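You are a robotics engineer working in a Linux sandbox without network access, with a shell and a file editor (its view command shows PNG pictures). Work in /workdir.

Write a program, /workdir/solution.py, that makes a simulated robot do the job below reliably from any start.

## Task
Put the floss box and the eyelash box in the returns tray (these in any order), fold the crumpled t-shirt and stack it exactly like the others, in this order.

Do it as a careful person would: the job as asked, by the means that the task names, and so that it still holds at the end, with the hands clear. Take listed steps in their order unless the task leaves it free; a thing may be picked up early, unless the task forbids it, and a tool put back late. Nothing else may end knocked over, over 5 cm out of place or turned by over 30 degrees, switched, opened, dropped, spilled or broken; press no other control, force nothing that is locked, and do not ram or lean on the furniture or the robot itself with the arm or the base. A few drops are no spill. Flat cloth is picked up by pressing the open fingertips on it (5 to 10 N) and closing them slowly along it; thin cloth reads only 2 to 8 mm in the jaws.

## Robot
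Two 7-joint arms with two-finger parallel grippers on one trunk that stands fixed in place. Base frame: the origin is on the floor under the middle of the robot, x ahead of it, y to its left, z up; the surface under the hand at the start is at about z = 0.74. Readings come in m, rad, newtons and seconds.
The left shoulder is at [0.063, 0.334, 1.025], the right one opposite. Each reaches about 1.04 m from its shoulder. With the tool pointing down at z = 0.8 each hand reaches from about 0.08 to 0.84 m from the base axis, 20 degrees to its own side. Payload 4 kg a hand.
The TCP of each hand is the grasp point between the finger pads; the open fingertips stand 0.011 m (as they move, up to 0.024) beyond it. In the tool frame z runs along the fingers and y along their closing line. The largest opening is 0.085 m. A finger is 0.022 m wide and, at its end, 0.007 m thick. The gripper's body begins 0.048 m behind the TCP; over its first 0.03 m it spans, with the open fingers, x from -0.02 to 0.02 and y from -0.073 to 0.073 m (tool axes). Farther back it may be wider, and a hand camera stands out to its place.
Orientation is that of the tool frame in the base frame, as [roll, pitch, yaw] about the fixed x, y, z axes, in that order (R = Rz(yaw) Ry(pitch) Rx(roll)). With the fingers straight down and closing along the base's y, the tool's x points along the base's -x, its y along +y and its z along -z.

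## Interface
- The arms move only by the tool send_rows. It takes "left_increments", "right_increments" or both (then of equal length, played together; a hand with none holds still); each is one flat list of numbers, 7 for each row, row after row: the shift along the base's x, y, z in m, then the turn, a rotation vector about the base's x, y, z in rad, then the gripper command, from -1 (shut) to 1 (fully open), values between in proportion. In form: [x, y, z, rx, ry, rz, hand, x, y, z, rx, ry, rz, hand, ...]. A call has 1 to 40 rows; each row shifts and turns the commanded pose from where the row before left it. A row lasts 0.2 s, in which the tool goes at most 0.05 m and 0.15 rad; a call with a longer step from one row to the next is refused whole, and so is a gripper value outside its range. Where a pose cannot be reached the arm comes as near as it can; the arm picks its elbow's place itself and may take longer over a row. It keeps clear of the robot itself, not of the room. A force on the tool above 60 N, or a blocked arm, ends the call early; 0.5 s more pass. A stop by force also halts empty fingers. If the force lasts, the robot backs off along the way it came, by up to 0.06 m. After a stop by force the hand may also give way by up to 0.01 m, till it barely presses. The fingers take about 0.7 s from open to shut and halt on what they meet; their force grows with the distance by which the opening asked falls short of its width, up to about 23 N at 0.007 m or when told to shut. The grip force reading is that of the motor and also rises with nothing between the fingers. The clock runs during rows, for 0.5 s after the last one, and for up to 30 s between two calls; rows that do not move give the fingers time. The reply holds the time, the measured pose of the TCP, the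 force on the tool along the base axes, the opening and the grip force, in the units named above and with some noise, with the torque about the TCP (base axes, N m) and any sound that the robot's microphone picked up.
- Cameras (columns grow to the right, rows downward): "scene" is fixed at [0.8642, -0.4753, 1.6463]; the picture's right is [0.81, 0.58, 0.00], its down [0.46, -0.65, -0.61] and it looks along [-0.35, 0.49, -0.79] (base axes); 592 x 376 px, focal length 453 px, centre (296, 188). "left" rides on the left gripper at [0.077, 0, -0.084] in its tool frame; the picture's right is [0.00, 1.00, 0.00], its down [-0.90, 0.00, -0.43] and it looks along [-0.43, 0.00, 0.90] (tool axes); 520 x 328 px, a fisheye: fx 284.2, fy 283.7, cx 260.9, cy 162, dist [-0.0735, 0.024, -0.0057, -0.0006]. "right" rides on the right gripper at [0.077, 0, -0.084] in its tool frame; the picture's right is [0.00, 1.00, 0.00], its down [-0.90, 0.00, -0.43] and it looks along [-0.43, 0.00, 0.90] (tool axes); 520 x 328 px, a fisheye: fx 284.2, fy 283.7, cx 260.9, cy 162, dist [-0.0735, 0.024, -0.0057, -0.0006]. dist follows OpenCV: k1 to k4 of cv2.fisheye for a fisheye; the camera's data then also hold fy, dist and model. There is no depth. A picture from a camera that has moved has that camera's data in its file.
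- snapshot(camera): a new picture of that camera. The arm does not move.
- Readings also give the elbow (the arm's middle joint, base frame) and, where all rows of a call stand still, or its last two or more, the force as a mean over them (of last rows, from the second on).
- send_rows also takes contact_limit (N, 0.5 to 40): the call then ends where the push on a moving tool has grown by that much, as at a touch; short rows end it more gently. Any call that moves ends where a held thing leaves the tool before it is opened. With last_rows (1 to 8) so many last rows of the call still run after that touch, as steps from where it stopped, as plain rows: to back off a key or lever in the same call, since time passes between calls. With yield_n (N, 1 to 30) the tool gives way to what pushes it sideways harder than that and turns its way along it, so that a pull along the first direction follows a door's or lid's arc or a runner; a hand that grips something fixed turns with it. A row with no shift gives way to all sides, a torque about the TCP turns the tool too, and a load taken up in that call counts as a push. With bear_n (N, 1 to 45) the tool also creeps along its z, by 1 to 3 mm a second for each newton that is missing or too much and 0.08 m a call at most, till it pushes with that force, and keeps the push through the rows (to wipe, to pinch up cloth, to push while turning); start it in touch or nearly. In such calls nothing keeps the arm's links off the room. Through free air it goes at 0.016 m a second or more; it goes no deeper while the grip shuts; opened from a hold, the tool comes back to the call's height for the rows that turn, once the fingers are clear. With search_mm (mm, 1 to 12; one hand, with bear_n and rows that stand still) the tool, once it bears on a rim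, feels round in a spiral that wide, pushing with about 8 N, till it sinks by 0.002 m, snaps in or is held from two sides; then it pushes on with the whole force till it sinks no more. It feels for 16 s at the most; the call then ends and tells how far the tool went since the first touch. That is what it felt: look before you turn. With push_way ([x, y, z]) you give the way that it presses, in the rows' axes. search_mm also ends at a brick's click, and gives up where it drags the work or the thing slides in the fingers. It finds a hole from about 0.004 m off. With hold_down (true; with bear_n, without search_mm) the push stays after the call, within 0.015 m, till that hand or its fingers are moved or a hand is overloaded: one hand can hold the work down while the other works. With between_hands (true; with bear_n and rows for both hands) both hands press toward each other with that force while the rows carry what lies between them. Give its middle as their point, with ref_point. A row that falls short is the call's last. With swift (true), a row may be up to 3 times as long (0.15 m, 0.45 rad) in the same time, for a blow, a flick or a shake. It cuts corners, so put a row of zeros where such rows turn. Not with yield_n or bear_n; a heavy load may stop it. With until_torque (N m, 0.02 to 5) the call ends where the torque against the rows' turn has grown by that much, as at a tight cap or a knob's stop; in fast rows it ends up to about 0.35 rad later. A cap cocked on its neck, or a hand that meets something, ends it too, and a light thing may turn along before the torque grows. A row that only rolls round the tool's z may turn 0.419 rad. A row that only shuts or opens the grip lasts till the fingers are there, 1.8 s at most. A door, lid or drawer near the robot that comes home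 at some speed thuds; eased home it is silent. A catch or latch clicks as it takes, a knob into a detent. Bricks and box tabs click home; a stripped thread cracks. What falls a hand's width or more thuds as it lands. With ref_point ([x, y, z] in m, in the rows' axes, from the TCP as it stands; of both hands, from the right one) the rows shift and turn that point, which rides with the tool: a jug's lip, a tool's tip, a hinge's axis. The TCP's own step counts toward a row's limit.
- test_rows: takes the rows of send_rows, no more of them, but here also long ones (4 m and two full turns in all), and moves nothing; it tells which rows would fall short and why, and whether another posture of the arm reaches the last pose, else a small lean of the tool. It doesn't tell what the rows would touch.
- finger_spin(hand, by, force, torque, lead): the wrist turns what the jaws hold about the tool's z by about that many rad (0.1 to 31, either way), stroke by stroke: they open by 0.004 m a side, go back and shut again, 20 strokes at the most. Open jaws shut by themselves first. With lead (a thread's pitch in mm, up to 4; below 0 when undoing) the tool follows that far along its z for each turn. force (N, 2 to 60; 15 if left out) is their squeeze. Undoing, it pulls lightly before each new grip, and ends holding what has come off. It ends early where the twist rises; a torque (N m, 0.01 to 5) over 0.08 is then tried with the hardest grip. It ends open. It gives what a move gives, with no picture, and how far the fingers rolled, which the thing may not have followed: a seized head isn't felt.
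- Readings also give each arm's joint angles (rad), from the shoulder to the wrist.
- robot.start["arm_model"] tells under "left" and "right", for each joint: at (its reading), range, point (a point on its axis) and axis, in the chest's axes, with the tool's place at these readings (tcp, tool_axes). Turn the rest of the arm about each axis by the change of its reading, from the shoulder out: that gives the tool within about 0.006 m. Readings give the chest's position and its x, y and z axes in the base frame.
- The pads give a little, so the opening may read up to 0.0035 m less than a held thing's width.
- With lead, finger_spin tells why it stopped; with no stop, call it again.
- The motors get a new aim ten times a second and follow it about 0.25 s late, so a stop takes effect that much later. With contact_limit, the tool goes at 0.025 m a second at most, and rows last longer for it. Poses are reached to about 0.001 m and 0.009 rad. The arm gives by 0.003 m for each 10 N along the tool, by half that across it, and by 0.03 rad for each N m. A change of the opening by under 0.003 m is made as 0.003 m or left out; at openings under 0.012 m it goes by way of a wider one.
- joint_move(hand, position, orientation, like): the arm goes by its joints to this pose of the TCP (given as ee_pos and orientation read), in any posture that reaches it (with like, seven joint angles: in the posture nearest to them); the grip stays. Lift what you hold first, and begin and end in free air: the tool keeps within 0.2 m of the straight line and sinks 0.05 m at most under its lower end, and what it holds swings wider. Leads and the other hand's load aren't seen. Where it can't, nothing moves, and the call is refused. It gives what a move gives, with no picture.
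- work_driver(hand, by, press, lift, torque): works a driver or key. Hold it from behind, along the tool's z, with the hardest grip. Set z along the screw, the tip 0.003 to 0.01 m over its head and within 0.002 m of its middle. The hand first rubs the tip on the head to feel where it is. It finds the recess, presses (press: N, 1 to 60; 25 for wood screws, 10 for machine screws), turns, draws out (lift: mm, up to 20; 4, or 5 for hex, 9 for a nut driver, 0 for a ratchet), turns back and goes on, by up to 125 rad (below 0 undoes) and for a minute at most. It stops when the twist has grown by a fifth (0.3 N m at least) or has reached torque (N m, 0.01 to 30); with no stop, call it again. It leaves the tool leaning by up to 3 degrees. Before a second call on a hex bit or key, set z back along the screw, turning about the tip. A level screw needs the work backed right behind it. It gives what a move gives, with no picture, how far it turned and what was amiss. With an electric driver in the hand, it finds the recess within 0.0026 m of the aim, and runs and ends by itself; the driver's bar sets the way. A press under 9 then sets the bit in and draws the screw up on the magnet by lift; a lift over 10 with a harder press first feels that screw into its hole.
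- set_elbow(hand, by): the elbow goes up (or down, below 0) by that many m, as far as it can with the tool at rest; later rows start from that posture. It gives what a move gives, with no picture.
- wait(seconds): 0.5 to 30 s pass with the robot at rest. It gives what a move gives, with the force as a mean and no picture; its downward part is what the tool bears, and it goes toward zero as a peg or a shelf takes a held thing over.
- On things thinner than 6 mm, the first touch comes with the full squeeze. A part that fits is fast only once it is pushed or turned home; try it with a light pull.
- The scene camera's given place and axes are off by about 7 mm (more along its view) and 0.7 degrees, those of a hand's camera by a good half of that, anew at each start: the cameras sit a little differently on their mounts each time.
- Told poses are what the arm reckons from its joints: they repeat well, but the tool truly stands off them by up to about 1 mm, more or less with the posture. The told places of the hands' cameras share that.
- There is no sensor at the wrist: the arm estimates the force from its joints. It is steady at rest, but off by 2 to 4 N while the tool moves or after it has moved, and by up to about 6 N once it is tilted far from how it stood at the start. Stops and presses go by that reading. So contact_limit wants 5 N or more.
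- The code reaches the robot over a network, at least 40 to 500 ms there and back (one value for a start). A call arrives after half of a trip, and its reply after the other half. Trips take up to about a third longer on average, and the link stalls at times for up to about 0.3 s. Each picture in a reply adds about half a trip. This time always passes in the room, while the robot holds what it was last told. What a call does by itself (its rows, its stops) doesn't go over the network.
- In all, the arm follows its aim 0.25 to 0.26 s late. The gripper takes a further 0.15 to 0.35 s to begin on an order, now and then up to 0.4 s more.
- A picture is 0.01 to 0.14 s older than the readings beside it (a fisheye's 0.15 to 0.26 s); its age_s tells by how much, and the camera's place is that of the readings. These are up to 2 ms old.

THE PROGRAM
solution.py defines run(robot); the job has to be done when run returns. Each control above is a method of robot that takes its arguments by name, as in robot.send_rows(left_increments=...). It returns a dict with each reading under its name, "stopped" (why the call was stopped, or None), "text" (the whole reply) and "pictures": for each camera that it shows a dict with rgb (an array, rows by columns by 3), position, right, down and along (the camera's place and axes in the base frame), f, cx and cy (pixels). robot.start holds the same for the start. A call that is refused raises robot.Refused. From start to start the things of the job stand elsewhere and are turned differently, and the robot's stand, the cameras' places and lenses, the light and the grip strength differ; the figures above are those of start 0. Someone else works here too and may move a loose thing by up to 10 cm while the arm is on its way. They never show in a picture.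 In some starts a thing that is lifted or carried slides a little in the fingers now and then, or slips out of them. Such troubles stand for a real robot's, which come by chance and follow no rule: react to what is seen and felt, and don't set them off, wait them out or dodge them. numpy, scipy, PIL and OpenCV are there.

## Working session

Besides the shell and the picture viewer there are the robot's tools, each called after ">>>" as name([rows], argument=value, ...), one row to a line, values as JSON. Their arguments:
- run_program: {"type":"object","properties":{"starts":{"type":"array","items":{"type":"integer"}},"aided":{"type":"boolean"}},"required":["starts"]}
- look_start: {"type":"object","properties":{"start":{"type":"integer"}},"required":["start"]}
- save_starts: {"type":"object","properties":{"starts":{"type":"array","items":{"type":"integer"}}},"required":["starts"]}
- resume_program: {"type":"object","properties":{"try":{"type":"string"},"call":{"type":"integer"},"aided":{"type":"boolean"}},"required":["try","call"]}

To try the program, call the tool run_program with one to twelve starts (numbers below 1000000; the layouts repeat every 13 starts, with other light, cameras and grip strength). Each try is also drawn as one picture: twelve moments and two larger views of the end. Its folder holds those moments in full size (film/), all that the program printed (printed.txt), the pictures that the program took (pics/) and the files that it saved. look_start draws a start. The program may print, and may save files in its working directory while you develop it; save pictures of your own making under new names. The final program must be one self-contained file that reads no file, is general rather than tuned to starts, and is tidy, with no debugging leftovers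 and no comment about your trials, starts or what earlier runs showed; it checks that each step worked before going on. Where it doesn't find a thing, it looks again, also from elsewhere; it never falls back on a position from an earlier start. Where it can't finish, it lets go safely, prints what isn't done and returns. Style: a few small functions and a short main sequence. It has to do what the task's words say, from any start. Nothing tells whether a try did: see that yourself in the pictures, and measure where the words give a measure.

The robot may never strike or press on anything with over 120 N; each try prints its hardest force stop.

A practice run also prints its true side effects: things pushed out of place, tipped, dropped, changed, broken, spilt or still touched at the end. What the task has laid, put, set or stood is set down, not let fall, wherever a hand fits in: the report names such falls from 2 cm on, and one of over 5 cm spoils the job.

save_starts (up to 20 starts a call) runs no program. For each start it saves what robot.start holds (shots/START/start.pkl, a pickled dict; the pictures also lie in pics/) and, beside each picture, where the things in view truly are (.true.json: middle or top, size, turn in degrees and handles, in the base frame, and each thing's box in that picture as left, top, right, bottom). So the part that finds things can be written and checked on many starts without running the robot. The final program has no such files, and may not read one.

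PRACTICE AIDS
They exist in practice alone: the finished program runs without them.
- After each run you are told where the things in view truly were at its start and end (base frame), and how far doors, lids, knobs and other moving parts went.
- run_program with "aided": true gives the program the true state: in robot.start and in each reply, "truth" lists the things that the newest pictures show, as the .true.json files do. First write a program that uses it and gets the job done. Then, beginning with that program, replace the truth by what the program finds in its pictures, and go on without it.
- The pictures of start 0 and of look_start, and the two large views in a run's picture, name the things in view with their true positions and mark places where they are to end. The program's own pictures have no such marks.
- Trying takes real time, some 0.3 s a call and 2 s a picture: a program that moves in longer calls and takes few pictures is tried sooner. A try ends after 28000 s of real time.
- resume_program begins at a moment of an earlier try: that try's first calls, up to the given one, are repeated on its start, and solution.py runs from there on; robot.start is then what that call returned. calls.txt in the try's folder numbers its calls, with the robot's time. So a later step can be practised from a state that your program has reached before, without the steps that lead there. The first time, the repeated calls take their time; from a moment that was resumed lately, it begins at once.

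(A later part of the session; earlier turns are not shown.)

```bash
cd /workdir && cat dev/prog.py
```

```text
"""Put two boxes in the returns tray, then fold the crumpled t-shirt and stack it on the pile.

The shirt is hung out twice to get it flat and face up. Its sides and then its lower half are laid
under the chest, and the packet is laid on the pile. Lengths are in m and angles in degrees.
"""
from collections import namedtuple
from contextlib import contextmanager, suppress
from itertools import combinations, permutations, product

import cv2
import numpy as np
from scipy.spatial.transform import Rotation

SIDE = {"left": 1, "right": -1}
OTHER = {"left": "right", "right": "left"}
TABLE = 0.74
OPEN = 0.085
UP = np.array([0.0, 0.0, 1.0])
REACH = 0.712  # from shoulder to wrist
CAMERA, SIGHT = np.array([0.077, 0, -0.084]), np.array([-0.423, 0, 0.906])  # in the tool's axes
FINGERS = [*product((-0.011, 0.011), (-0.037, 0.037), [0.02]), *product((-0.02, 0.02), np.linspace(-0.065, 0.065, 5), [-0.035])]

RES = 0.002
ORIGIN = np.array([0.40, -0.70])
GRID = ORIGIN + RES * np.stack(np.mgrid[:360, :700], -1)

# Half the outline of the spread shirt: along it from the hem, and across from its middle.
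HALF_SHIRT = np.array([(0, 0.16), (-0.26, 0.16), (-0.235, 0.205), (-0.335, 0.255), (-0.40, 0.135), (-0.445, 0.055)])
HALF_WIDTH, LENGTH = HALF_SHIRT[0, 1], -HALF_SHIRT[-1, 0]
# The line of its neck and shoulder: across from the middle, and along from the collar's point.
COLLAR = ([0, 0.028, 0.044, 0.051, 0.135], [-0.015, -0.013, -0.003, 0, -0.047])

Pose = namedtuple("Pose", "position turn opening")
Block = namedtuple("Block", "name colour size")


class Trouble(Exception):
    """A step did not work."""


def note(*words):
    pass


# ---------------------------------------------------------------- geometry

def heading(yaw):
    return np.array([np.cos(np.radians(yaw)), np.sin(np.radians(yaw))])


def bearing(vector):
    return np.degrees(np.arctan2(vector[1], vector[0]))


def wrap(angle, period=360.0):
    return (angle + period / 2) % period - period / 2


def distance(a, b):
    return np.linalg.norm(np.subtract(a, b), axis=-1)


def share(value, low, high):
    return np.clip((value - low) / (high - low), 0, 1)


class Frame:
    """A place on the table with a heading; s runs along the heading and t to its left."""

    def __init__(self, origin, yaw, size=None):
        self.origin, self.yaw, self.size = np.array(origin[:2], float), yaw, size
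        self.axes = np.array([heading(yaw), heading(yaw + 90)])

    def at(self, s, t, *z):
        return np.append(self.origin + np.array([s, t]) @ self.axes, z)

    def local(self, points):
        return (np.asarray(points)[..., :2] - self.origin) @ self.axes.T

    def gap(self, points):
        """How far points lie outside the frame's rectangle."""
        return (abs(self.local(points)) - np.array(self.size[:2]) / 2).max(-1)


def rectangle(points):
    """The smallest rectangle round the points, heading along its long side, away from the robot."""
    centre, size, angle = cv2.minAreaRect((points * 1000).astype(np.float32))
    yaw = angle if size[0] >= size[1] else angle + 90
    return Frame(np.array(centre) / 1000, wrap(yaw, 180), np.sort(size)[::-1] / 1000 + RES)


def area(outline):
    return cv2.contourArea(outline.astype(np.float32))


def turned(turn, axis, angle):
    return Rotation.from_rotvec(np.radians(angle) * np.asarray(axis)) * turn


def between(first, second, part):
    return Rotation.from_rotvec(part * (second * first.inv()).as_rotvec()) * first


def tool(yaw, lean=0.0, toward=None):
    """Fingers down with the camera toward yaw, then leant so that they point toward a heading."""
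    upright = Rotation.from_euler("xz", [180, yaw], degrees=True)
    return turned(upright, [*heading((yaw if toward is None else toward) - 90), 0], lean)


def tips_at(point, turn, opening=0.0):
    """The pose that has the fingertips round a point, with their lowest corner at its height."""
    axes = turn.as_matrix()
    beyond = np.sqrt(0.057 ** 2 - (opening / 2 - 0.0055) ** 2) - 0.0325
    rise = 0.011 * abs(axes[2, 0]) + (opening / 2 + 0.007) * abs(axes[2, 1])
    return Pose(np.asarray(point) - beyond * axes[:, 2] + rise * UP, turn, opening)


def shifted(pose, by):
    return pose._replace(position=pose.position + by)


def shoulder(hand):
    return np.array([0.063, SIDE[hand] * 0.334, 1.025])


def wrist_from_shoulder(hand, pose):
    return pose.position - 0.31 * pose.turn.as_matrix()[:, 2] - shoulder(hand)


def in_reach(hand, pose):
    return np.linalg.norm(wrist_from_shoulder(hand, pose)) < REACH


def within_reach(hand, pose):
    """The pose drawn level toward the shoulder as far as the arm needs."""
    *out, up = wrist_from_shoulder(hand, pose)
    excess = max(0, np.hypot(*out) - np.sqrt(REACH ** 2 - up ** 2))
    return shifted(pose, [*-excess * heading(bearing(out)), 0])


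def looking(hand, spot):
    """The pose from which a hand's camera looks down on a spot as steeply as the arm allows."""
    outward = bearing(spot - shoulder(hand)[:2])
    for turn in (tool(0, 25), tool(outward, 35), tool(outward, 45), tool(outward, 55)):
        pose = Pose(np.array([*spot, TABLE]) - turn.apply(CAMERA + 0.47 * SIGHT), turn, OPEN)
        if in_reach(hand, pose):
            break
    return within_reach(hand, pose)


def resting(hand, clear_of=0.0):
    """The pose in which a hand waits on its own side, clear of a y where the other works."""
    return looking(hand, [0.654, SIDE[hand] * np.clip(0.33 + SIDE[hand] * clear_of, 0.33, 0.65)])


# ---------------------------------------------------------------- arms

class Arms:
    """Moves the hands through poses; a step is a dict from hand to Pose."""

    def __init__(self, robot):
        self.robot, self.state = robot, dict(robot.start)
        self.opening = {hand: OPEN for hand in SIDE}

    def pose(self, hand):
        turn = Rotation.from_euler("xyz", self.state[hand + "_orientation"])
        return Pose(np.array(self.state[hand + "_ee_pos"]), turn, self.opening[hand])

    def width(self, hand):
        return self.state[hand + "_grip_width"]

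    def rows(self, steps, speed):
        now = {hand: self.pose(hand) for step in steps for hand in step}
        rows = {hand: [] for hand in now}
        for step in steps:
            goal = {**now, **step}
            shifts = {hand: goal[hand].position - now[hand].position for hand in now}
            turns = {hand: (goal[hand].turn * now[hand].turn.inv()).as_rotvec() for hand in now}
            count = 1 + int(max(max(np.linalg.norm(shifts[hand]) / (0.2 * speed), np.linalg.norm(turns[hand]) / 0.145) for hand in now))
            for hand in now:
                for opening in np.linspace(now[hand].opening, goal[hand].opening, count + 1)[1:]:
                    rows[hand].append([*shifts[hand] / count, *turns[hand] / count, np.clip(2 * opening / OPEN - 1, -1, 1)])
            now = goal
        return {hand + "_increments": np.array(rows[hand]) for hand in now}, now

    def send(self, rows, **options):
        reply = self.robot.send_rows(**{key: np.ravel(part).tolist() for key, part in rows.items()}, **options)
        self.state.update(reply)
        return reply["stopped"]

    def go(self, *steps, speed=0.24, **options):
        """Goes through the steps; returns whether a contact limit ended the move."""
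        for _ in range(2):
            rows, goal = self.rows(steps, speed)
            self.opening.update({hand: pose.opening for hand, pose in goal.items()})
            for first in range(0, max(map(len, rows.values())), 40):
                stopped = self.send({key: part[first:first + 40] for key, part in rows.items()}, **options)
                if stopped and "contact_limit" in options:
                    return True
                if stopped:
                    raise Trouble(f"a move was stopped: {stopped}")
            if all(distance(self.pose(hand).position, pose.position) < 0.012 for hand, pose in goal.items()):
                return False
            note("short", {hand: (pose.position.round(3), self.pose(hand).position.round(3), self.state[hand + "_joint angles"]) for hand, pose in goal.items()})
            steps = (goal, goal)
        raise Trouble("a hand did not reach its place")

    def grip(self, hands, opening):
        self.opening.update({hand: opening for hand in hands})
        self.send({hand + "_increments": [0] * 6 + [2 * opening / OPEN - 1] for hand in hands})

    def shift(self, hands, by, **options):
        return self.go({hand: shifted(self.pose(hand), by) for hand in hands}, **options)

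    def rise(self, hands, by):
        self.go({hand: within_reach(hand, shifted(self.pose(hand), by * UP)) for hand in hands})

    def unfold(self):
        """Brings both arms into the posture that reaches over the table."""
        for hand in SIDE:
            pose = resting(hand)
            self.state.update(self.robot.joint_move(
                hand=hand, position=pose.position.tolist(), orientation=pose.turn.as_euler("xyz").tolist(),
                like=[0, 0.6, 0, 1.3, 0, 1.2, 0]))


def let_go(arms):
    """Lowers whatever the hands hold onto what lies below, opens them and lifts them clear."""
    holding = [hand for hand in SIDE if arms.width(hand) > arms.opening[hand] + 0.0008]
    lower = {hand: shifted(arms.pose(hand), (TABLE + 0.03 - arms.pose(hand).position[2]) * UP) for hand in holding}
    with suppress(Trouble, arms.robot.Refused):
        if holding:
            arms.go(lower, contact_limit=8)
    for hand in SIDE:
        with suppress(Trouble, arms.robot.Refused):
            arms.grip([hand], min(OPEN, arms.width(hand) + 0.025))
            arms.rise([hand], max(0, 0.95 - arms.pose(hand).position[2]))


@contextmanager
def attempt(arms):
    """A step that may fail and be tried anew."""
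    try:
        yield
    except Trouble as trouble:
        print("Trying again:", trouble)
        let_go(arms)


# ---------------------------------------------------------------- seeing

class View:
    """A picture that can be laid flat on any level plane."""

    def __init__(self, picture, mount=np.zeros(3)):
        self.picture = picture
        self.axes = np.array([picture[key] for key in ("right", "down", "along")], float)
        self.position = np.array(picture["position"]) + mount @ self.axes
        self.colours = cv2.GaussianBlur(picture["rgb"].astype(np.float32), (0, 0), 0.6)
        if picture.get("model") == "fisheye":
            v, u = np.indices(self.colours.shape[:2])
            u, v = abs(u - picture["cx"]), v - picture["cy"]
            fingers = (u > 82) & (v > np.maximum(36, 0.9 * u - 105))
            self.colours[fingers | (np.hypot(u, v) > 270)] = np.nan
        seen = self.flat(TABLE)[GRID[..., 0] > 0.52]
        seen = seen[np.isfinite(seen[:, 0])]
        green = seen @ [-1, 2, -1]
        table = np.median(seen[green >= np.percentile(green, 70)], 0)
        self.colours = np.dstack([self.colours / table, share(self.colours[..., 1], 250, 240)]).astype(np.float32)

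    def flat(self, z):
        """Over GRID at height z: red, green and blue as shares of the table's, and 1 where not burnt out."""
        rays = (np.dstack([GRID, np.full(GRID.shape[:2], z)]) - self.position) @ self.axes.T
        off = np.hypot(rays[..., 0], rays[..., 1]) + 1e-9
        angle = np.minimum(np.arctan2(off, rays[..., 2]), 1.4)
        lens = self.picture
        fisheye = lens.get("model") == "fisheye"
        radius = angle * np.polyval([*lens["dist"][::-1], 1], angle ** 2) if fisheye else np.tan(angle)
        pixels = rays[..., :2] * (lens["f"] * radius / off)[..., None] + [lens["cx"], lens["cy"]]
        return cv2.remap(self.colours, pixels.astype(np.float32), None, cv2.INTER_LINEAR, borderValue=(np.nan,) * 4)


def mount_error(pictures):
    """How far a hand's camera sits off its told place, from where it sees the open fingertips."""
    light = np.max([cv2.GaussianBlur(p["rgb"].max(2).astype(np.float32), (0, 0), 0.8) for p in pictures], 0)
    marks = []
    for window in (light[185:262, 135:205], light[185:262, 315:385][:, ::-1]):
        dark = window < np.percentile(window, [3, 70]) @ [0.7, 0.3]
        marks += [np.argmax(dark.sum(1) > 2), 70 - np.argmax(dark.sum(0)[::-1] > 2)]
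    left_top, left_in, right_top, right_in = marks
    error = np.array([right_in - left_in + 1, 50 - left_top - right_top, 64 - left_in - right_in]) * [0.00027, 0.0003, 0.0005]
    return error if abs(error).max() < 0.011 and abs(left_top - right_top) < 6 else np.zeros(3)


def whiteness(picture):
    return np.mean(picture["rgb"][20:230, 100:420].min(2) > 245)


class Eyes:
    """Takes views with the hands' cameras."""

    def __init__(self, arms):
        self.arms, self.burnt = arms, dict.fromkeys(SIDE, 0)
        taken = {hand: [arms.robot.start["pictures"][hand]] for hand in SIDE}
        for x, y in ((0.654, 0.33), (0.77, 0.33), (0.72, 0.14)):
            self.aim({hand: (x, side * y) for hand, side in SIDE.items()})
            for hand in SIDE:
                taken[hand].append(self.picture(hand))
        self.mount = {hand: mount_error(taken[hand]) for hand in SIDE}
        self.first = [View(picture, self.mount[hand]) for hand in self.good for picture in taken[hand]]

    @property
    def good(self):
        """The hands whose pictures have not stayed burnt out, or else the better one."""
        return [hand for hand in SIDE if self.burnt[hand] <= max(0.04, min(self.burnt.values()))]

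    def aim(self, spots):
        step = {hand: looking(hand, spot) for hand, spot in spots.items()}
        for hand in set(SIDE) - set(step):
            step[hand] = resting(hand, step[OTHER[hand]].position[1])
        self.arms.go(step, step)

    def picture(self, hand):
        """A picture, taken anew a few times while part of it is burnt out."""
        taken = []
        while len(taken) < 6 and all(whiteness(picture) > 0.015 for picture in taken):
            taken.append(self.arms.robot.snapshot(camera=hand)["pictures"][hand])
        best = min(taken, key=whiteness)
        self.burnt[hand] = max(self.burnt[hand], whiteness(best))
        if len(taken) > 1: note("retaken", hand, [round(whiteness(p), 3) for p in taken], self.good)
        return best

    def view(self, hand):
        return View(self.picture(hand), self.mount[hand])

    def from_above(self, spot):
        """One view from over a spot, or from as near to it as a working camera gets."""
        hand = max(self.good, key=lambda hand: SIDE[hand] * spot[1])
        self.aim({hand: (np.clip(spot[0], 0.56, 0.8), spot[1])})
        view = self.view(hand)
        return view if hand in self.good else self.from_above(spot)

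    def from_both_sides(self, x, y):
        if len(self.good) == 2:
            self.aim({hand: (x, y + side * 0.14) for hand, side in SIDE.items()})
            views = [self.view(hand) for hand in SIDE]
            if len(self.good) == 2:
                return views
        return [self.from_above((x, y + side * 0.1)) for side in SIDE.values()]
< truncated lines 350-601 >
... not empty:
            break
        note("missed", empty)
        arms.rise(empty, 0.03)
    check_hold(arms, grasps)


def check_hold(arms, hands):
    note("snap")
    note("hold", {hand: (arms.width(hand), arms.state[hand + "_ft_force"], arms.state[hand + "_finger_force"]) for hand in hands})
    if min(arms.width(hand) for hand in hands) < 0.0008:
        raise Trouble("the cloth is not in the fingers")


def release(arms, hands, opening):
    arms.grip(hands, opening)
    arms.rise(hands, 0.07)


def hang(arms, table, middle, half_spans, way_up, way_down):
    """Lifts the pinched shirt, draws it taut from one half span toward another and lays it down.

    A point of a way gives the distance from the table's edge, the height and the hands' lean.
    """
    def abreast(half_span, out, z, lean):
        spots = {hand: np.array([table.edge + out, middle + side * half_span]) for hand, side in SIDE.items()}
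        return {hand: tips_at([*spot, max(z, table.height(spot) + 0.006)], tool(0, lean)) for hand, spot in spots.items()}

    half_span, widest = min(half_spans), half_spans[1]
    arms.go(*(abreast(half_span, *point) for point in way_up), speed=0.2)
    if arms.go(abreast(widest, *way_up[-1]), contact_limit=8):
        widest = distance(*(arms.pose(hand).position for hand in SIDE)) / 2 - 0.004
    note("hang", half_spans, widest)
    check_hold(arms, SIDE)
    arms.go(*(abreast(widest, *point) for point in way_down), speed=0.2)
    release(arms, SIDE, 0.03)


def tips_of(table, outline):
    """A tip of the shirt for each hand: its ends if it lies stretched out, or else the two handiest corners."""
    hull = cv2.convexHull(outline[table.room(outline) > 0.025].astype(np.float32))[:, 0].astype(float)
    if area(outline) > 0.07 or np.ptp(outline[:, 1]) > 0.44:
        return hull[hull[:, 1].argmax()], hull[hull[:, 1].argmin()]
    corners = max(combinations(hull, 3), key=lambda three: distance(three, np.roll(three, 1, 0)).sum())
    return min(permutations(corners, 2), key=lambda two: distance(two, [shoulder(hand)[:2] for hand in SIDE]).sum())


def tip_grasp(table, hand, outline, tip, ahead):
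    """The spot and turn for pinching a tip, as square to it as reach and the things beside it allow."""
    inward = bearing(outline[distance(outline, tip) < 0.05].mean(0) - tip)
    wish = ahead + np.clip(wrap(inward - ahead), -55, 55)

    def cost(choice):
        inset, twist, lean = choice
        pose = tips_at([*tip + inset * heading(inward), TABLE], tool(wish + twist, lean), 0.06)
        cramped = max(0, 0.008 - table.room(pose.position + pose.turn.apply(FINGERS)).min())
        return not in_reach(hand, shifted(pose, 0.06 * UP)), 300 * cramped + 30 * inset + abs(twist) / 60 + lean / 45

    inset, twist, lean = min(product((0.012, 0.024, 0.036), range(-90, 91, 10), (0, 12, 25, 45)), key=cost)
    note("tip", hand, inset, round(wish), twist, lean)
    return tip + inset * heading(inward), tool(wish + twist, lean)


def hang_by_tips(arms, table, outline):
    """Lifts a crumpled shirt by two tips, lets it down past the table's edge and draws it onto the table."""
    tips = tips_of(table, outline)
    ahead = np.clip(wrap(bearing(tips[0] - tips[1]) - 98), -40, 40)
    grasps = {hand: tip_grasp(table, hand, outline, tip, ahead) for hand, tip in zip(SIDE, tips)}
    note("tips", np.round(tips, 3).tolist(), ahead, {hand: (g[0].round(3), g[1].as_euler("xyz", True).round()) for hand, g in grasps.items()})
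    pinch(arms, table, grasps, 0.06, TABLE)
    hang(arms, table, table.lane(np.array([(0, HALF_WIDTH), (0.25, HALF_WIDTH)])), (min(distance(*tips) / 2, 0.17), 0.22),
         [(0.15, 0.93, 10), (0.1, 1.13, 20), (-0.05, 1.13, 20)],
         [(-0.05, 0.97, 20), (0.14, 0.84, 25), (0.275, 0.83, 35), (0.3, 0.75, 35)])


def near_end(outline):
    """The frame at the middle of the shirt's near end, heading into the shirt, with its width as size."""
    corners = [outline[np.argmin(outline @ heading(-side * 40))] for side in SIDE.values()]
    rough = Frame(np.mean(corners, 0), bearing(corners[0] - corners[1]) - 90)
    body = rectangle(outline[rough.local(outline)[:, 0] < 0.14])
    end = Frame(body.origin, rough.yaw + wrap(body.yaw - rough.yaw, 90))
    s, t = end.local(outline).T
    sides = [np.median(t[(abs(s) < 0.05) & (side * t > 0)]) for side in SIDE.values()]
    return Frame(end.at(np.median(s[(s < 0) & (abs(t) < 0.06)]), np.mean(sides)), end.yaw, sides[0] - sides[1])


def hem_corners(outline, hem):
    """The left and right corners of the near end, in its frame."""
    local = hem.local(outline)
    return np.array([local[np.argmax(local @ (-1, side))] for side in SIDE.values()])


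def hem_shows(outline):
    hem = near_end(outline)
    corners = hem_corners(outline, hem)
    note("hem", hem.origin.round(3), round(hem.yaw, 1), round(hem.size, 3), corners.round(3).tolist(), round(hem.local(outline)[:, 0].max(), 3), round(area(outline), 4))
    return area(outline) > 0.068 and -0.035 < hem.size / 2 - HALF_WIDTH < 0.02 and abs(corners[:, 1]).min() > 0.095


def hang_by_hem(arms, table, outline):
    """Lifts the shirt by its hem and lays it down again collar first, toward the robot."""
    hem = near_end(outline)
    corners = hem_corners(outline, hem)
    grasps = {hand: (hem.at(s + 0.011, t - SIDE[hand] * 0.01), tool(hem.yaw, 25)) for hand, (s, t) in zip(SIDE, corners)}
    pinch(arms, table, grasps, 0.035)
    half_span = distance(*corners) / 2 - 0.012
    hang(arms, table, table.middle + corners[:, 1].mean(), (half_span, min(half_span + 0.02, HALF_WIDTH - 0.015)),
         [(0.175, 0.96, 35), (0.305, 1.22, 60), (0.465, 1.22, 80)],
         [(0.47, 1.19, 80), (0.435, 1.14, 72), (0.205, 0.9, 45), (0.065, 0.77, 28), (0.017, 0.747, 25)])


def spread_shirt(arms, table):
    """Gets the shirt's body to lie flat with its hem at the robot; returns its outline."""
    for count in range(8):
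        outline = table.shirt()
        hem = near_end(outline)
        with attempt(arms):
            if not hem_shows(outline):
                hang_by_tips(arms, table, outline)
            elif min(distance(collar_of(outline, hem, side), hem.origin) for side in SIDE.values()) < LENGTH - 0.04:
                hang_by_hem(arms, table, outline)
            elif hem.size < 2 * HALF_WIDTH - 0.025 and count < 3:
                hang_by_hem(arms, table, outline)
            else:
                return outline
    raise Trouble("the shirt does not lie flat")


def collar_of(outline, hem, side):
    """The middle of the line through the collar's two points, told by a side that is not yet folded."""
    s, t = hem.local(outline).T
    across = side * np.arange(-0.028, 0.081, 0.004)
    shape = np.interp(abs(across), *COLLAR)

    def misfit(middle):
        top = np.array([np.max(s[abs(t - middle - by) < 0.003], initial=0) for by in across]) - shape
        return np.std(top), np.mean(top), middle

    best = min(map(misfit, side * (hem.size / 2 - HALF_WIDTH) + np.arange(-0.04, 0.041, 0.002)))
    note("collar", np.round(best, 4), np.round([np.max(s[abs(t - best[2] - by) < 0.003], initial=0) for by in np.arange(-0.1, 0.101, 0.01)], 3))
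    return hem.at(*best[1:])


def fold_side(arms, table, hem, collar, side):
    """Pinches both ends of a fold line, lifts it till the side hangs free, and lays the side under the body."""
    shirt = Frame(hem, bearing(collar - hem))
    far = "left" if collar[1] > 0 else "right"
    half = table.pile.size[1] / 2
    holds = {far: (distance(hem, collar) - 0.04, half - 0.018, 0.004, tool(shirt.yaw - SIDE[far] * 10, 48)),
             OTHER[far]: (0.014, half - 0.006, -0.004, tool(shirt.yaw + SIDE[far] * 5, 25))}

    def holding(inward, z):
        return {hand: tips_at(shirt.at(s + taut, side * (t - inward), TABLE + z), turn) for hand, (s, t, taut, turn) in holds.items()}

    arms.go({hand: pose._replace(opening=0.035) for hand, pose in holding(0, 0.17).items()})
    pinch(arms, table, {hand: (shirt.at(s, side * t), turn) for hand, (s, t, _, turn) in holds.items()}, 0.035)
    arms.go(holding(0.15, 0.18), speed=0.15)
    check_hold(arms, SIDE)
    arms.go(holding(0.065, 0.07), holding(0.003, 0.008), speed=0.12)
    release(arms, SIDE, 0.025)
    arms.go({far: Pose(shirt.at(0.27, SIDE[far] * 0.2, 0.98), arms.pose(far).turn, 0.025)})


def edge_of(outline, shirt, side, s):
    """How far the cloth reaches to one side at that place along the shirt."""
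    local = shirt.local(outline)
    return np.max(side * local[abs(local[:, 0] - s) < 0.004, 1], initial=0)


def fold_sides(arms, table, outline):
    """Folds the flat shirt to a strip as wide as the pile; returns the strip."""
    hem = near_end(outline)
    middle = hem.origin
    for side, width in ((-1, HALF_WIDTH + table.pile.size[1] / 2), (1, table.pile.size[1])):
        for _ in range(3):
            with attempt(arms):
                fold_side(arms, table, middle, collar_of(outline, hem, side), side)
            outline = table.shirt(TABLE + 0.008)
            hem = near_end(outline)
            note("fold", side, hem.origin.round(3), round(hem.yaw, 1), round(hem.size, 3))
            if hem.size < width + 0.025:
                break
        else:
            raise Trouble("a side of the shirt did not fold")
        middle = hem.at(0, hem.size / 2 - HALF_WIDTH)
    strip = rectangle(outline)
    note("strip", strip.origin.round(3), round(strip.yaw, 1), strip.size.round(3), [np.round([edge_of(outline, strip, side, d) for d in np.linspace(-0.19, 0.16, 6)], 3) for side in (1, -1)])
    return strip


def fold_in_half(arms, table, strip):
    """Pinches the strip and its folded sides at half length, lifts it and lays the lower half under the chest."""
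    crease = Frame(strip.at(strip.size[0] / 2 - table.pile.size[0] - 0.014, 0), strip.yaw)
    place = Frame((table.edge + 0.085, crease.origin[1]), 0)

    def holding(frame, s, z, roll):
        return {hand: tips_at(frame.at(s, side * 0.035, TABLE + z), rolled(tool(frame.yaw - side * 90, 40), frame, roll))
                for hand, side in SIDE.items()}

    pinch(arms, table, {hand: (crease.at(0, side * 0.035), tool(crease.yaw - side * 90, 40)) for hand, side in SIDE.items()}, 0.06)
    arms.go(holding(crease, 0.02, 0.08, 15), holding(place, 0.22, 0.235, 45), speed=0.15)
    check_hold(arms, SIDE)
    arms.go(holding(place, 0.16, 0.16, 40), holding(place, 0, 0.015, 25), speed=0.15)
    release(arms, SIDE, 0.03)
    packet = packet_of(table.shirt(TABLE + 0.02), place.yaw)
    if abs(packet.size - table.pile.size[:2]).max() > 0.06:
        raise Trouble("the folded shirt is not of the pile's size")
    return packet


def rolled(turn, frame, angle):
    """The tool rolled so that its fingers point further along the frame."""
    return turned(turn, [*-frame.axes[1], 0], angle)


def packet_of(outline, yaw):
    """The frame in the middle of a folded shirt that heads roughly toward yaw."""
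    rough = Frame(rectangle(outline).origin, yaw)
    along = np.linspace(-0.08, 0.06, 8)
    left, right = (np.array([edge_of(outline, rough, side, s) for s in along]) for side in SIDE.values())
    slope, offset = np.polyfit(along, (left - right) / 2, 1)
    packet = Frame(rough.at(0, offset), yaw + np.degrees(slope))
    s, t = packet.local(outline).T
    near, far = np.median(s[(s < 0) & (abs(t) < 0.05)]), s.max()
    packet = Frame(packet.at((near + far) / 2, 0), packet.yaw, np.array([far - near, np.ptp(t)]) + RES)
    note("packet", packet.origin.round(3), round(packet.yaw, 1), packet.size.round(3), round(area(outline) / np.prod(packet.size), 3), (left + right).round(3))
    return packet


def stack(arms, table, packet):
    """Lifts the folded shirt by the middle of its fold and lays it on the pile, collar first."""
    pile = table.pile = find_pile(table.eyes, table.pile.origin)
    hand = "left" if pile.origin[1] > 0 else "right"
    side, top, s = SIDE[hand], TABLE + pile.size[2], 0.016 - packet.size[0] / 2

    def holding(frame, s, z, roll):
        return {hand: tips_at(frame.at(s, 0, z), rolled(tool(frame.yaw - side * 90), frame, roll))}

    arms.go({hand: holding(packet, s, 0.88, 25)[hand]._replace(opening=0.05), OTHER[hand]: resting(OTHER[hand], packet.origin[1])})
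    pinch(arms, table, {hand: (packet.at(s, 0), tool(packet.yaw - side * 90))}, 0.05)
    arms.go(holding(packet, s + 0.03, 0.84, 30), holding(packet, 0.05, 0.98, 50), speed=0.15)
    check_hold(arms, [hand])
    arms.go(holding(packet, 0.07, top + 0.26, 60), holding(pile, 0.15, top + 0.26, 70), speed=0.15)
    arms.robot.wait(seconds=2)
    arms.go(holding(pile, 0.15, top + 0.19, 70), holding(pile, 0.04, top + 0.1, 55),
            holding(pile, 0.024 - pile.size[0] / 2, top + 0.012, 35), speed=0.12)
    check_hold(arms, [hand])
    loose = {hand: shifted(arms.pose(hand), 0.008 * UP)._replace(opening=0.03)}
    arms.go(loose, loose, speed=0.02)
    arms.shift([hand], [*-0.04 * pile.axes[0], 0.07])


def smooth(arms, pile):
    """Pats the new top of the pile flat with the backs of the open fingers."""
    hand = "left" if pile.origin[1] > 0 else "right"
    for s in (-0.09, -0.04, 0.01, 0.06):
        down = tips_at(pile.at(s, 0, TABLE + pile.size[2] + 0.012), tool(pile.yaw, 55), 0.06)
        arms.go({hand: shifted(down, 0.06 * UP)}, {hand: down}, {hand: down}, {hand: shifted(down, 0.06 * UP)}, speed=0.15)


def check_pile(table):
    """Compares the pile with what it was before the shirt came."""
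    before = table.pile
    colours = table.eyes.from_above(before.origin).flat(TABLE + before.size[2] + 0.02)
    note("done", table)
    note("print", np.nanmean(orange(colours)[before.gap(GRID) < 0]), [(before.gap(o).max().round(3), (area(o) / np.prod(before.size[:2])).round(2)) for o in outlines(cloth(colours) > 0.55)])
    if not any(before.gap(outline).max() < 0.025 and area(outline) > 0.75 * np.prod(before.size[:2]) for outline in outlines(cloth(colours) > 0.55)):
        raise Trouble("the shirt does not lie square on the pile")
    if np.nanmean(orange(colours)[before.gap(GRID) < 0]) < 0.015:
        raise Trouble("the shirt's print does not face up")


def fold_and_stack(arms, table):
    for _ in range(2):
        with attempt(arms):
            strip = fold_sides(arms, table, spread_shirt(arms, table))
            stack(arms, table, fold_in_half(arms, table, strip))
            break
    else:
        raise Trouble("the shirt did not get onto the pile")
    smooth(arms, table.pile)
    check_pile(table)


def run(robot):
    arms = Arms(robot)
    to_do = ["eyelash box into the tray", "floss box into the tray", "t-shirt folded and stacked"]
    try:
        arms.unfold()
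        table = Table(Eyes(arms))
        return_box(arms, table, EYELASH, -0.04, -90)
        to_do.pop(0)
        return_box(arms, table, FLOSS, 0.039, 0)
        to_do.pop(0)
        fold_and_stack(arms, table)
    except (Trouble, robot.Refused) as trouble:
        print(f"Not done: {', '.join(to_do)} ({trouble})")
        let_go(arms)
```

```bash
cd /workdir && cat dev/exp.py; cat solution.py; cat dev/seq.py; cat dev/build.py
```

```text
"""experiments on stacking, resumed from an unaided run"""
import sys,glob,json,os; sys.path.insert(0,'/workdir/dev')
import prog,harness
from prog import *
from sheet import groups
PILE={0:(0.824,-0.273,-21),1:(0.821,-0.352,-17),2:(0.849,-0.242,10),3:(0.872,-0.253,-17),4:(0.856,-0.404,11),5:(0.808,-0.348,3),6:(0.801,-0.289,-8),7:(0.821,-0.31,2),8:(0.865,-0.284,-22),9:(0.845,-0.267,34),10:(0.76,-0.456,5),11:(0.807,-0.368,-5),12:(0.829,-0.346,-32)}
def restore(robot,run):
    k=harness.start_no(); G=groups(f'/workdir/runs/{run}_start{k}')
    arms=Arms(robot); arms.state.update(robot.wait(seconds=0.5))
    for h in SIDE: w=arms.width(h); arms.opening[h]=0 if w<0.012 else min(w,0.085)
    eyes=object.__new__(Eyes); eyes.arms=arms; eyes.burnt=dict.fromkeys(SIDE,0)
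    eyes.mount={h:mount_error([p for p in G[:8] if p['f_'].endswith(h+'.png')]) for h in SIDE}
    t=object.__new__(Table); t.eyes=eyes; t.edge=0.496; p=PILE[k%13]; t.pile=Frame(p[:2],p[2],(0.224,0.185,0.064))
    from sheet import pairs
    pp=pairs(G)[-1]; t.middle=(pp[0]['position'][1]+pp[1]['position'][1])/2
    return arms,t
SH=[]
def peek(table):
    SH.append(cv2.resize(table.eyes.arms.robot.snapshot(camera='left')['pictures']['left']['rgb'][35:215,166:354,::-1],(240,230),interpolation=cv2.INTER_CUBIC)); cv2.imwrite('seq.png',np.hstack(SH))
def watcher(pile):
    spot=np.array([*pile.at(0.05,0),0.9]); yaw=bearing(spot[:2]-shoulder('left')[:2])-8; turn=tool(yaw,100)
    return within_reach('left',Pose(spot-turn.apply(CAMERA+0.46*SIGHT),turn,OPEN))
def final(table,tag):
    pile=table.pile; view=table.eyes.from_above(pile.origin); z=TABLE+pile.size[2]+0.02
    c=view.flat(z); o=outlines(cloth(c)>0.55); o=min(o,key=lambda o:distance(o.mean(0),pile.origin)); l=pile.local(o)
    prog.note('result',tag,l.min(0).round(3),l.max(0).round(3))
    g=np.stack(np.mgrid[0.15:-0.15:230j,0.15:-0.15:240j],-1)@pile.axes+pile.origin; m=((g-ORIGIN)/RES)[...,::-1].astype(np.float32)
    im=np.clip(np.nan_to_num(cv2.remap(np.ascontiguousarray(c[...,2::-1]),m,None,cv2.INTER_CUBIC))*160,0,255).astype(np.uint8)
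    cv2.rectangle(im,(120-76,115-88),(120+76,115+88),(255,0,0),1); cv2.putText(im,tag,(2,12),0,.45,(255,0,0),1)
    SH.append(im); cv2.imwrite('seq.png',np.hstack(SH))
def stack2(arms,table,packet,V,z0=TABLE-0.0005,watch=True):
    pile=table.pile; hand='right'; side,top,s=-1,TABLE+pile.size[2],V.get('back',0.016)-packet.size[0]/2
    def holding(frame,s,z,roll): return {hand:tips_at(frame.at(s,0,z),rolled(tool(frame.yaw-side*90),frame,roll))}
    o=V.get('o',0.05)
    arms.go({hand:holding(packet,s,z0+0.14,25)[hand]._replace(opening=o),'left':resting('left',packet.origin[1])})
    pinch(arms,table,{hand:(packet.at(s,0),tool(packet.yaw-side*90))},o,z0)
    arms.go(*(holding(packet,(s if i==0 else 0)+a,z0+b,r) for i,(a,b,r) in enumerate(V['lift'])),speed=V.get('vlift',0.15))
    check_hold(arms,[hand])
    arms.go(*([holding(packet,0.07,top+0.26,V['carry'])] if z0<0.75 else []),holding(pile,V['way'][0][0],top+0.26,V['way'][0][2]),speed=0.15)
    if watch: arms.go({'left':watcher(pile)}); peek(table)
    else: arms.robot.wait(seconds=2)
    way=[holding(pile,a,top+b,r) for a,b,r in V['way']]
    if watch:
        for w in way: arms.go(w,speed=V.get('v',0.12)); peek(table)
    else: arms.go(*way,speed=V.get('v',0.12))
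    check_hold(arms,[hand])
    loose={hand:shifted(arms.pose(hand),0.008*UP)._replace(opening=0.03)}
    arms.go(loose,loose,speed=0.02)
    arms.shift([hand],[*-0.04*pile.axes[0],0.07])
BASE=dict(lift=[(0.03,0.10,30),(0.05,0.24,50)],carry=60,way=[(0.15,0.19,70),(0.04,0.1,55),(-0.088,0.012,35)])
def go(robot,run,V,pat=False):
    def entry(robot):
        arms,t=restore(robot,run); prog.note('V',V)
        packet=packet_of(t.shirt(TABLE+0.02),0); t.pile=find_pile(t.eyes,t.pile.origin)
        stack2(arms,t,packet,V,watch=V.get('watch',True))
        final(t,str(harness.start_no()))
        if pat: smooth(arms,t.pile); final(t,'pat')
    harness.go(robot,prog,entry)

# ---- two hands
Q=dict(t=0.04,far=0.09,touch=0.19,end=0.022,low=0.012,roll=65,slack=0.008,settle=2,v=0.12,short=0.014,o=0.06)
def hold2(frame,s,z,roll,yaw,t):
    hands=Frame(frame.origin,yaw)
    return {hand:tips_at(frame.at(s,side*t,z),rolled(tool(yaw-side*90,40),hands,roll)) for hand,side in SIDE.items()}
def plan2(pile,V):
    top=TABLE+pile.size[2]; t=V['t']
    ok=lambda s:all(np.linalg.norm(wrist_from_shoulder(h,p))<0.726 for h,p in hold2(pile,s,top+V['touch']+0.04,90,0,t).items())
    far=next(s for s in np.arange(V['far'],-0.1,-0.002) if ok(s))
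    end=V['end']-pile.size[0]/2; back=min(end,far-(V['touch']-V['low'])+V['slack'])
    over=[hold2(pile,far-0.12,top+V['touch']+0.05,80,0,t),hold2(pile,far,top+V['touch']+0.04,90,0,t)]
    down=[hold2(pile,far,top+V['touch']+0.005,90,0,t),hold2(pile,back,top+V['low'],V['roll'],pile.yaw/2,t)]
    return far,back,end,over,down,hold2(pile,end,top+V['low'],V['roll'],pile.yaw/2,t)
def lay2(arms,table,V):
    pile=table.pile; far,back,end,over,down,last=plan2(pile,V); prog.note('plan',round(far,3),'push',round(end-back,3))
    arms.go(*over,speed=0.15); arms.robot.wait(seconds=V['settle']); check_hold(arms,SIDE)
    arms.go(*down,speed=V['v'])
    if end-back>0.002: arms.go(last,speed=0.05)
    check_hold(arms,SIDE)
    loose={h:shifted(arms.pose(h),0.008*UP)._replace(opening=0.028) for h in SIDE}
    arms.go(loose,loose,speed=0.02)
    out={h:shifted(p,p.turn.apply([0,0,-0.05])) for h,p in loose.items()}
    arms.go(out,{h:shifted(p,0.08*UP+p.turn.apply([0,0,-0.06])) for h,p in out.items()},speed=0.15)
def fold2(arms,table,strip,V):
    table.pile=find_pile(table.eyes,table.pile.origin); t=V['t']
    crease=Frame(strip.at(strip.size[0]/2-table.pile.size[0]-V['short'],0),strip.yaw)
    pinch(arms,table,{hand:(crease.at(0,side*t),tool(crease.yaw-side*90,40)) for hand,side in SIDE.items()},V['o'])
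    arms.go(hold2(crease,0.02,TABLE+0.08,15,crease.yaw,t),hold2(crease,0.09,TABLE+0.235,45,0,t),hold2(crease,0.09,TABLE+0.3,70,0,t),speed=0.15)
    check_hold(arms,SIDE)
    lay2(arms,table,V)
def side(table):
    pile=table.pile; arms=table.eyes.arms; top=TABLE+pile.size[2]
    pose={"right":Pose(np.array([*(pile.origin-0.17*heading(5)),top+0.06]),tool(5,75),OPEN)}
    arms.go(pose,pose)
    SH.append(cv2.resize(arms.robot.snapshot(camera='right')['pictures']['right']['rgb'][30:260,140:380,::-1],(240,230))); cv2.imwrite('seq.png',np.hstack(SH))
    arms.shift(["right"],0.1*UP)
def full(robot,V):
    def fold_and_stack(arms,table):
        prog.note('V',V)
        strip=fold_sides(arms,table,spread_shirt(arms,table))
        V.get('fold',fold2)(arms,table,strip,V); final(table,str(harness.start_no())); smooth(arms,table.pile); final(table,'pat'); side(table)
    prog.fold_and_stack=fold_and_stack; prog.SNAPS=True
    if V.get('only'):
        prog.Eyes.good=property(lambda self:[V['only']])
    harness.go(robot,prog)
import sys; sys.path.insert(0,'/workdir/dev')
import exp,harness
k=harness.start_no()
V=dict(exp.Q,t=(0.04,0.05)[k%2],only='left' if k==419 else None)
def run(robot):
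    exp.full(robot,V)
import sys,glob,cv2,numpy as np
R=[cv2.imread(f) for r in sys.argv[1:] for f in sorted(glob.glob(f'/workdir/runs/{r}_*/seq.png'))]; w=max(r.shape[1] for r in R)
cv2.imwrite('/workdir/tmp/z.png',np.vstack([np.pad(r,((0,0),(0,w-r.shape[1]),(0,0))) for r in R]))
import re,subprocess
s=open('/workdir/dev/prog.py').read()
s=s.replace('def note(*words):\n    pass\n\n\n','')
s='\n'.join(l for l in s.split('\n') if not re.match(r'\s*(if [^:]*: )?note\(',l))
assert 'note(' not in s
open('/workdir/solution.py','w').write(s); compile(s,'solution.py','exec'); print(len(s.split('\n')),'lines; longest',max(map(len,s.split('\n'))))
```

```bash
cd /workdir && sed -n 348,603p dev/prog.py
```

```text
                return views
        return [self.from_above((x, y + side * 0.1)) for side in SIDE.values()]


def pinkness(c):
    return c[..., 3] * ((c[..., 0] + c[..., 2]) / 2 - c[..., 1]) / np.sqrt(c[..., :3].mean(-1) + 0.05)


def cloth(c):
    """About 1 on the shirts and 0 on the table."""
    pink = pinkness(c)
    return pink / np.percentile(np.append(pink[pink > 0.17], 0.3), 60)


def teal(c):
    return share((c[..., 1] - c[..., 0]) / (c[..., 1] + 0.1), 0.05, 0.2)


def orange(c):
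    return share((np.minimum(c[..., 0] - 0.1, c[..., 1]) - c[..., 2]) / (c[..., 1] + 0.1), 0.04, 0.18)


def grey(c):
    return share(pinkness(c), 0.03, 0.08) * share(pinkness(c), 0.22, 0.17) * share(c[..., 1], 1.05, 0.95)


def glare(c):
    """A glossy lid that the light has turned white."""
    tint = np.hypot(c[..., 0] - c[..., 1], c[..., 2] - c[..., 1]) / (c[..., 1] + 0.1)
    return share(tint, 0.05, 0.11) * share(c[..., 1], 0.95, 1.05) * share(pinkness(c), 0.25, 0.2)


FLOSS = Block("floss box", teal, (0.08, 0.045, 0.024))
EYELASH = Block("eyelash box", orange, (0.085, 0.05, 0.02))
TRAY = Block("returns tray", grey, (0.19, 0.13, 0.04))


def fit_block(views, block, allowed, glossy=False):
    """How well the block's outline fits at its best allowed place (up to 1), and that place."""
    def evidence(view):
        levels = [view.flat(TABLE + z) for z in (0.004, block.size[2])]
        return np.min([np.maximum(block.colour(c), glossy * glare(c)) for c in levels], 0)

    seen = np.nan_to_num(np.fmax.reduce([evidence(view) for view in views]), nan=0.5).astype(np.float32)
    half = int(0.7 * block.size[0] / RES) + 5
    cells = RES * np.stack(np.mgrid[-half:half + 1, -half:half + 1], -1)

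    def fit_at(yaw):
        gap = Frame((0, 0), yaw, block.size).gap(cells)
        inside = share(gap, RES / 2, -RES / 2) * (gap > -0.016)
        outside = share(gap, -RES / 2, RES / 2) * (gap < 0.008)
        fit = allowed * cv2.filter2D(seen, -1, inside / inside.sum() - outside / outside.sum())
        return fit.max(), yaw, np.unravel_index(fit.argmax(), fit.shape)

    rough = max(map(fit_at, range(0, 180, 10)))[1]
    fit, yaw, cell = max(map(fit_at, range(rough - 6, rough + 7)))
    note("fit", block.name, round(fit, 2), GRID[cell].round(3), wrap(yaw, 180))
    return fit, Frame(GRID[cell], wrap(yaw, 180), block.size)


def merged(views, score, z):
    """A score over GRID, taken mostly from the view that looks most steeply down on each place."""
    total, weights = 0, 1e-9
    for view in views:
        colours = view.flat(z)
        weight = np.nan_to_num(colours[..., 3] + 0.03) / (0.1 + distance(GRID, view.position[:2])) ** 4
        total, weights = total + weight * np.nan_to_num(score(colours)), weights + weight
    return total / weights


def outlines(mask):
    """The outlines of a mask's larger patches, as points on the table, the largest first."""
    kernel = np.ones((3, 3), np.uint8)
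    mask = cv2.morphologyEx(cv2.morphologyEx(mask.astype(np.uint8), cv2.MORPH_CLOSE, kernel), cv2.MORPH_OPEN, kernel)
    found = [ORIGIN + RES * c[:, 0, ::-1] for c in cv2.findContours(mask, cv2.RETR_EXTERNAL, cv2.CHAIN_APPROX_NONE)[0]]
    return sorted((outline for outline in found if area(outline) > 0.015), key=area, reverse=True)


def table_edge(views):
    """The x of the table's near edge."""
    light = merged(views, lambda c: c[..., 1], TABLE)[:90, abs(GRID[0, :, 1]) < 0.25]
    return GRID[np.argmax(np.median(light, 1) > 0.7), 0, 0]


def find_pile(eyes, near=None):
    """The top of the pile, heading toward its collar; its size is length, width and height."""
    if near is None:
        found = outlines(merged(eyes.first, cloth, TABLE + 0.05) > 0.55)
        near = rectangle(max(found, key=lambda o: area(o) / np.prod(rectangle(o).size))).origin if found else (0.8, -0.3)
    for by in ((0, 0), (-0.04, 0.05), (0, -0.08)):
        spot = np.add(near, by)
        beside, above = eyes.from_above(spot * (1, 0.5) - (0.04, 0)), eyes.from_above(spot)
        middle = distance(GRID, near) < 0.09
        heights = np.arange(TABLE + 0.01, TABLE + 0.14, 0.003)
        top = min(heights, key=lambda z: np.nanmean(abs(cloth(above.flat(z)) - cloth(beside.flat(z)))[middle]))
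        for outline in outlines(cloth(above.flat(top - 0.004)) > 0.55):
            pile = rectangle(outline)
            if distance(pile.origin, near) < 0.13 and area(outline) > 0.85 * np.prod(pile.size):
                along = pile.local(outline)[:, 0]
                ends = [np.median(end * along[end * along > 0.35 * pile.size[0]]) for end in (1, -1)]
                note("pile", pile.origin.round(3), round(pile.yaw, 1), pile.size.round(3), round(top, 3), np.round(ends, 3))
                return Frame(pile.origin, pile.yaw + 180 * (ends[0] > ends[1]), (*pile.size, top + 0.003 - TABLE))
    raise Trouble("the pile is not to be seen")


class Table:
    """Where things were last seen, and the lane between tray and pile in which the shirt is folded."""

    def __init__(self, eyes):
        self.eyes, self.places = eyes, {}
        self.edge = table_edge([view for view in eyes.first if view.axes[2, 2] < -0.97])
        for block in (TRAY, FLOSS, EYELASH):
            if not self.spot(block, eyes.first):
                self.find(block)
        self.pile = find_pile(eyes)
        self.middle = self.lane(HALF_SHIRT * (-1, 1))
        note("table", self.edge, self.edge + 0.004, self.middle)

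    def spot(self, block, views, nearby=False, least=0.4):
        """Notes where the views show a block, if they do; nearby keeps to its last place."""
        allowed = (GRID[..., 0] > self.edge) & (abs(GRID[..., 1]) < 0.56)
        if nearby:
            allowed &= distance(GRID, self.places[block].origin) < 0.125
        for other in set(self.places) - {block, TRAY} if block is not TRAY else ():
            allowed &= self.places[other].gap(GRID) > 0.005
        fit, place = fit_block(views, block, allowed, glossy=nearby and block is not TRAY)
        if fit > least:
            self.places[block] = place
        return fit > least

    def find(self, block):
        """Looks for a block round its last place, and then all over the table."""
        round_it = [self.places[block].origin + by for by in ((-0.06, 0), (-0.1, 0.12), (-0.1, -0.12), (0.08, 0)) if block in self.places]
        all_over = [(x, y) for x in (0.56, 0.78) for y in (0.35, 0.1, -0.1, -0.35)]
        for spots, nearby, least in ((round_it, True, 0.55), (all_over, False, 0.4)):
            if any(self.spot(block, [self.eyes.from_above(spot)], nearby, least) for spot in spots):
                return
        raise Trouble(f"the {block.name} is not to be seen")

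    def lane(self, half):
        """The y at which a shape, given by its left half from the table's edge on, has the most room."""
        half = np.vstack([np.linspace(a, b, 10) for a, b in zip(half, half[1:])])
        shape = np.vstack([half, half * (1, -1)])
        return max(np.arange(-0.15, 0.15, 0.005), key=lambda y: min(self.room(shape + (self.edge, y)).min(), 0.045) - 0.2 * abs(y))

    def room(self, points):
        """How far points lie from both tray and pile."""
        return np.minimum(self.places[TRAY].gap(points), self.pile.gap(points))

    def height(self, spot):
        """The height of what stands under a hand at that spot."""
        return TABLE + max(thing.size[2] * (thing.gap(spot) < 0.055) for thing in (self.places[TRAY], self.pile))

    def shirt(self, z=TABLE + 0.006):
        """The outline of the loose shirt."""
        for x, by in ((0.69, 0), (0.62, 0.05), (0.76, -0.05)):
            views = self.eyes.from_both_sides(x, self.middle + by)
            found = outlines((merged(views, cloth, z) > 0.55) & (self.pile.gap(GRID) > 0.008))
            if found:
                note("outline", views, found[0])
                self.shirt_centre = found[0].mean(0)
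                return found[0]
        raise Trouble("the shirt is not to be seen")


# ---------------------------------------------------------------- the boxes

def box_grasp(place, lean, opening):
    grasp = tips_at([*place.origin, TABLE + 0.003], tool(wrap(place.yaw + 50, 180) - 50, lean), place.size[1])
    return grasp._replace(opening=opening)


def pick_box(arms, table, box):
    """Grips a box with the left hand, or with the right where only that reaches; returns the hand."""
    hand, lean = ("left", 20) if in_reach("left", shifted(box_grasp(table.places[box], 20, OPEN), 0.08 * UP)) else ("right", 0)
    for _ in range(3):
        place, aside = table.places[box], {OTHER[hand]: resting(OTHER[hand])}
        above, hover = ({hand: within_reach(hand, shifted(box_grasp(place, lean, OPEN), z * UP)), **aside} for z in (0.18, 0.08))
        arms.go(above, hover, hover)
        if hand in table.eyes.good and not table.spot(box, [table.eyes.view(hand)], nearby=True):
            raise Trouble(f"the {box.name} has gone from under the hand")
        now = table.places[box]
        if distance(now.origin, place.origin) < 0.015 and abs(wrap(now.yaw - place.yaw, 180)) < 10:
            break
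    grasp = box_grasp(now, lean, box.size[1] + 0.026)
    arms.go({hand: shifted(grasp, 0.03 * UP)})
    if arms.go({hand: grasp}, contact_limit=10):
        raise Trouble(f"the fingers did not get round the {box.name}")
    arms.grip([hand], box.size[1] - 0.0035)
    check_box(arms, hand, box)
    return hand


def check_box(arms, hand, box):
    note("box", arms.width(hand), arms.state[hand + "_finger_force"])
    if not -0.002 < arms.width(hand) - box.size[1] < 0.004:
        raise Trouble(f"the {box.name} is not in the fingers")


def set_box(arms, table, hand, box, place, floor):
    """Carries the held box low over the table and sets it down on a floor."""
    lean = np.degrees(np.arccos(-arms.pose(hand).turn.as_matrix()[2, 2].clip(-1, 1)))
    down = tips_at([*place.origin, floor + 0.003], tool(place.yaw, lean), box.size[1])._replace(opening=arms.opening[hand])
    arms.go({hand: shifted(arms.pose(hand), 0.053 * UP)}, {hand: shifted(down, (TABLE + 0.053 - floor) * UP)})
    check_box(arms, hand, box)
    table.places[box] = place
    arms.go({hand: down}, contact_limit=10)
    if arms.pose(hand).position[2] > down.position[2] + 0.015:
        raise Trouble(f"something is in the way under the {box.name}")
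    arms.grip([hand], box.size[1] + 0.01)
    arms.rise([hand], 0.06)
    arms.rise([hand], 0.1)


def hand_over_place(table, box):
    """A free place near the edge that both hands reach."""
    shirt = max(outlines((merged(table.eyes.first, cloth, TABLE) > 0.55) & (table.pile.gap(GRID) > 0.05)), key=area)
    spots = [np.array([table.edge + x, y]) for x in (0.065, 0.09) for y in np.arange(-0.3, -0.1, 0.01)]
    room = lambda spot: min(distance(shirt, spot).min(), table.room(spot), 0.075) + 0.05 * spot[1]
    return Frame(max((spot for spot in spots if cv2.pointPolygonTest(shirt.astype(np.float32), tuple(spot), False) < 0), key=room), -55, box.size)


def return_box(arms, table, box, along, yaw):
    """Puts a box in the tray, so far along it and so turned."""
    for _ in range(8):
        table.find(TRAY)
        table.find(box)
        tray = table.places[TRAY]
        if tray.gap(table.places[box].origin) < -0.02:
            return
        with attempt(arms):
            hand = pick_box(arms, table, box)
            if hand == "left":
                set_box(arms, table, hand, box, Frame(tray.at(along, 0), wrap(tray.yaw + yaw + 5, 180) - 5, box.size), TABLE + 0.004)
            else:
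                set_box(arms, table, hand, box, hand_over_place(table, box), TABLE)
    raise Trouble(f"the {box.name} did not get into the tray")


# ---------------------------------------------------------------- the shirt

def pinch(arms, table, grasps, opening, z=TABLE - 0.0005):
    """Presses the open fingertips on the cloth and shuts them; grasps go from hand to (spot, turn)."""
    empty = list(grasps)
    for inward in (0, 0.006, 0.012):
        down = {}
        for hand in empty:
            spot, turn = grasps[hand]
            down[hand] = tips_at([*spot + inward * heading(bearing(table.shirt_centre - spot)), z - inward / 10], turn, opening)
        arms.go({hand: shifted(pose, 0.06 * UP) for hand, pose in down.items()})
        arms.go(down, down, speed=0.1)
        arms.grip(empty, 0)
        empty = [hand for hand in empty if arms.width(hand) < 0.0008]
        if not empty:
            break
        note("missed", empty)
```

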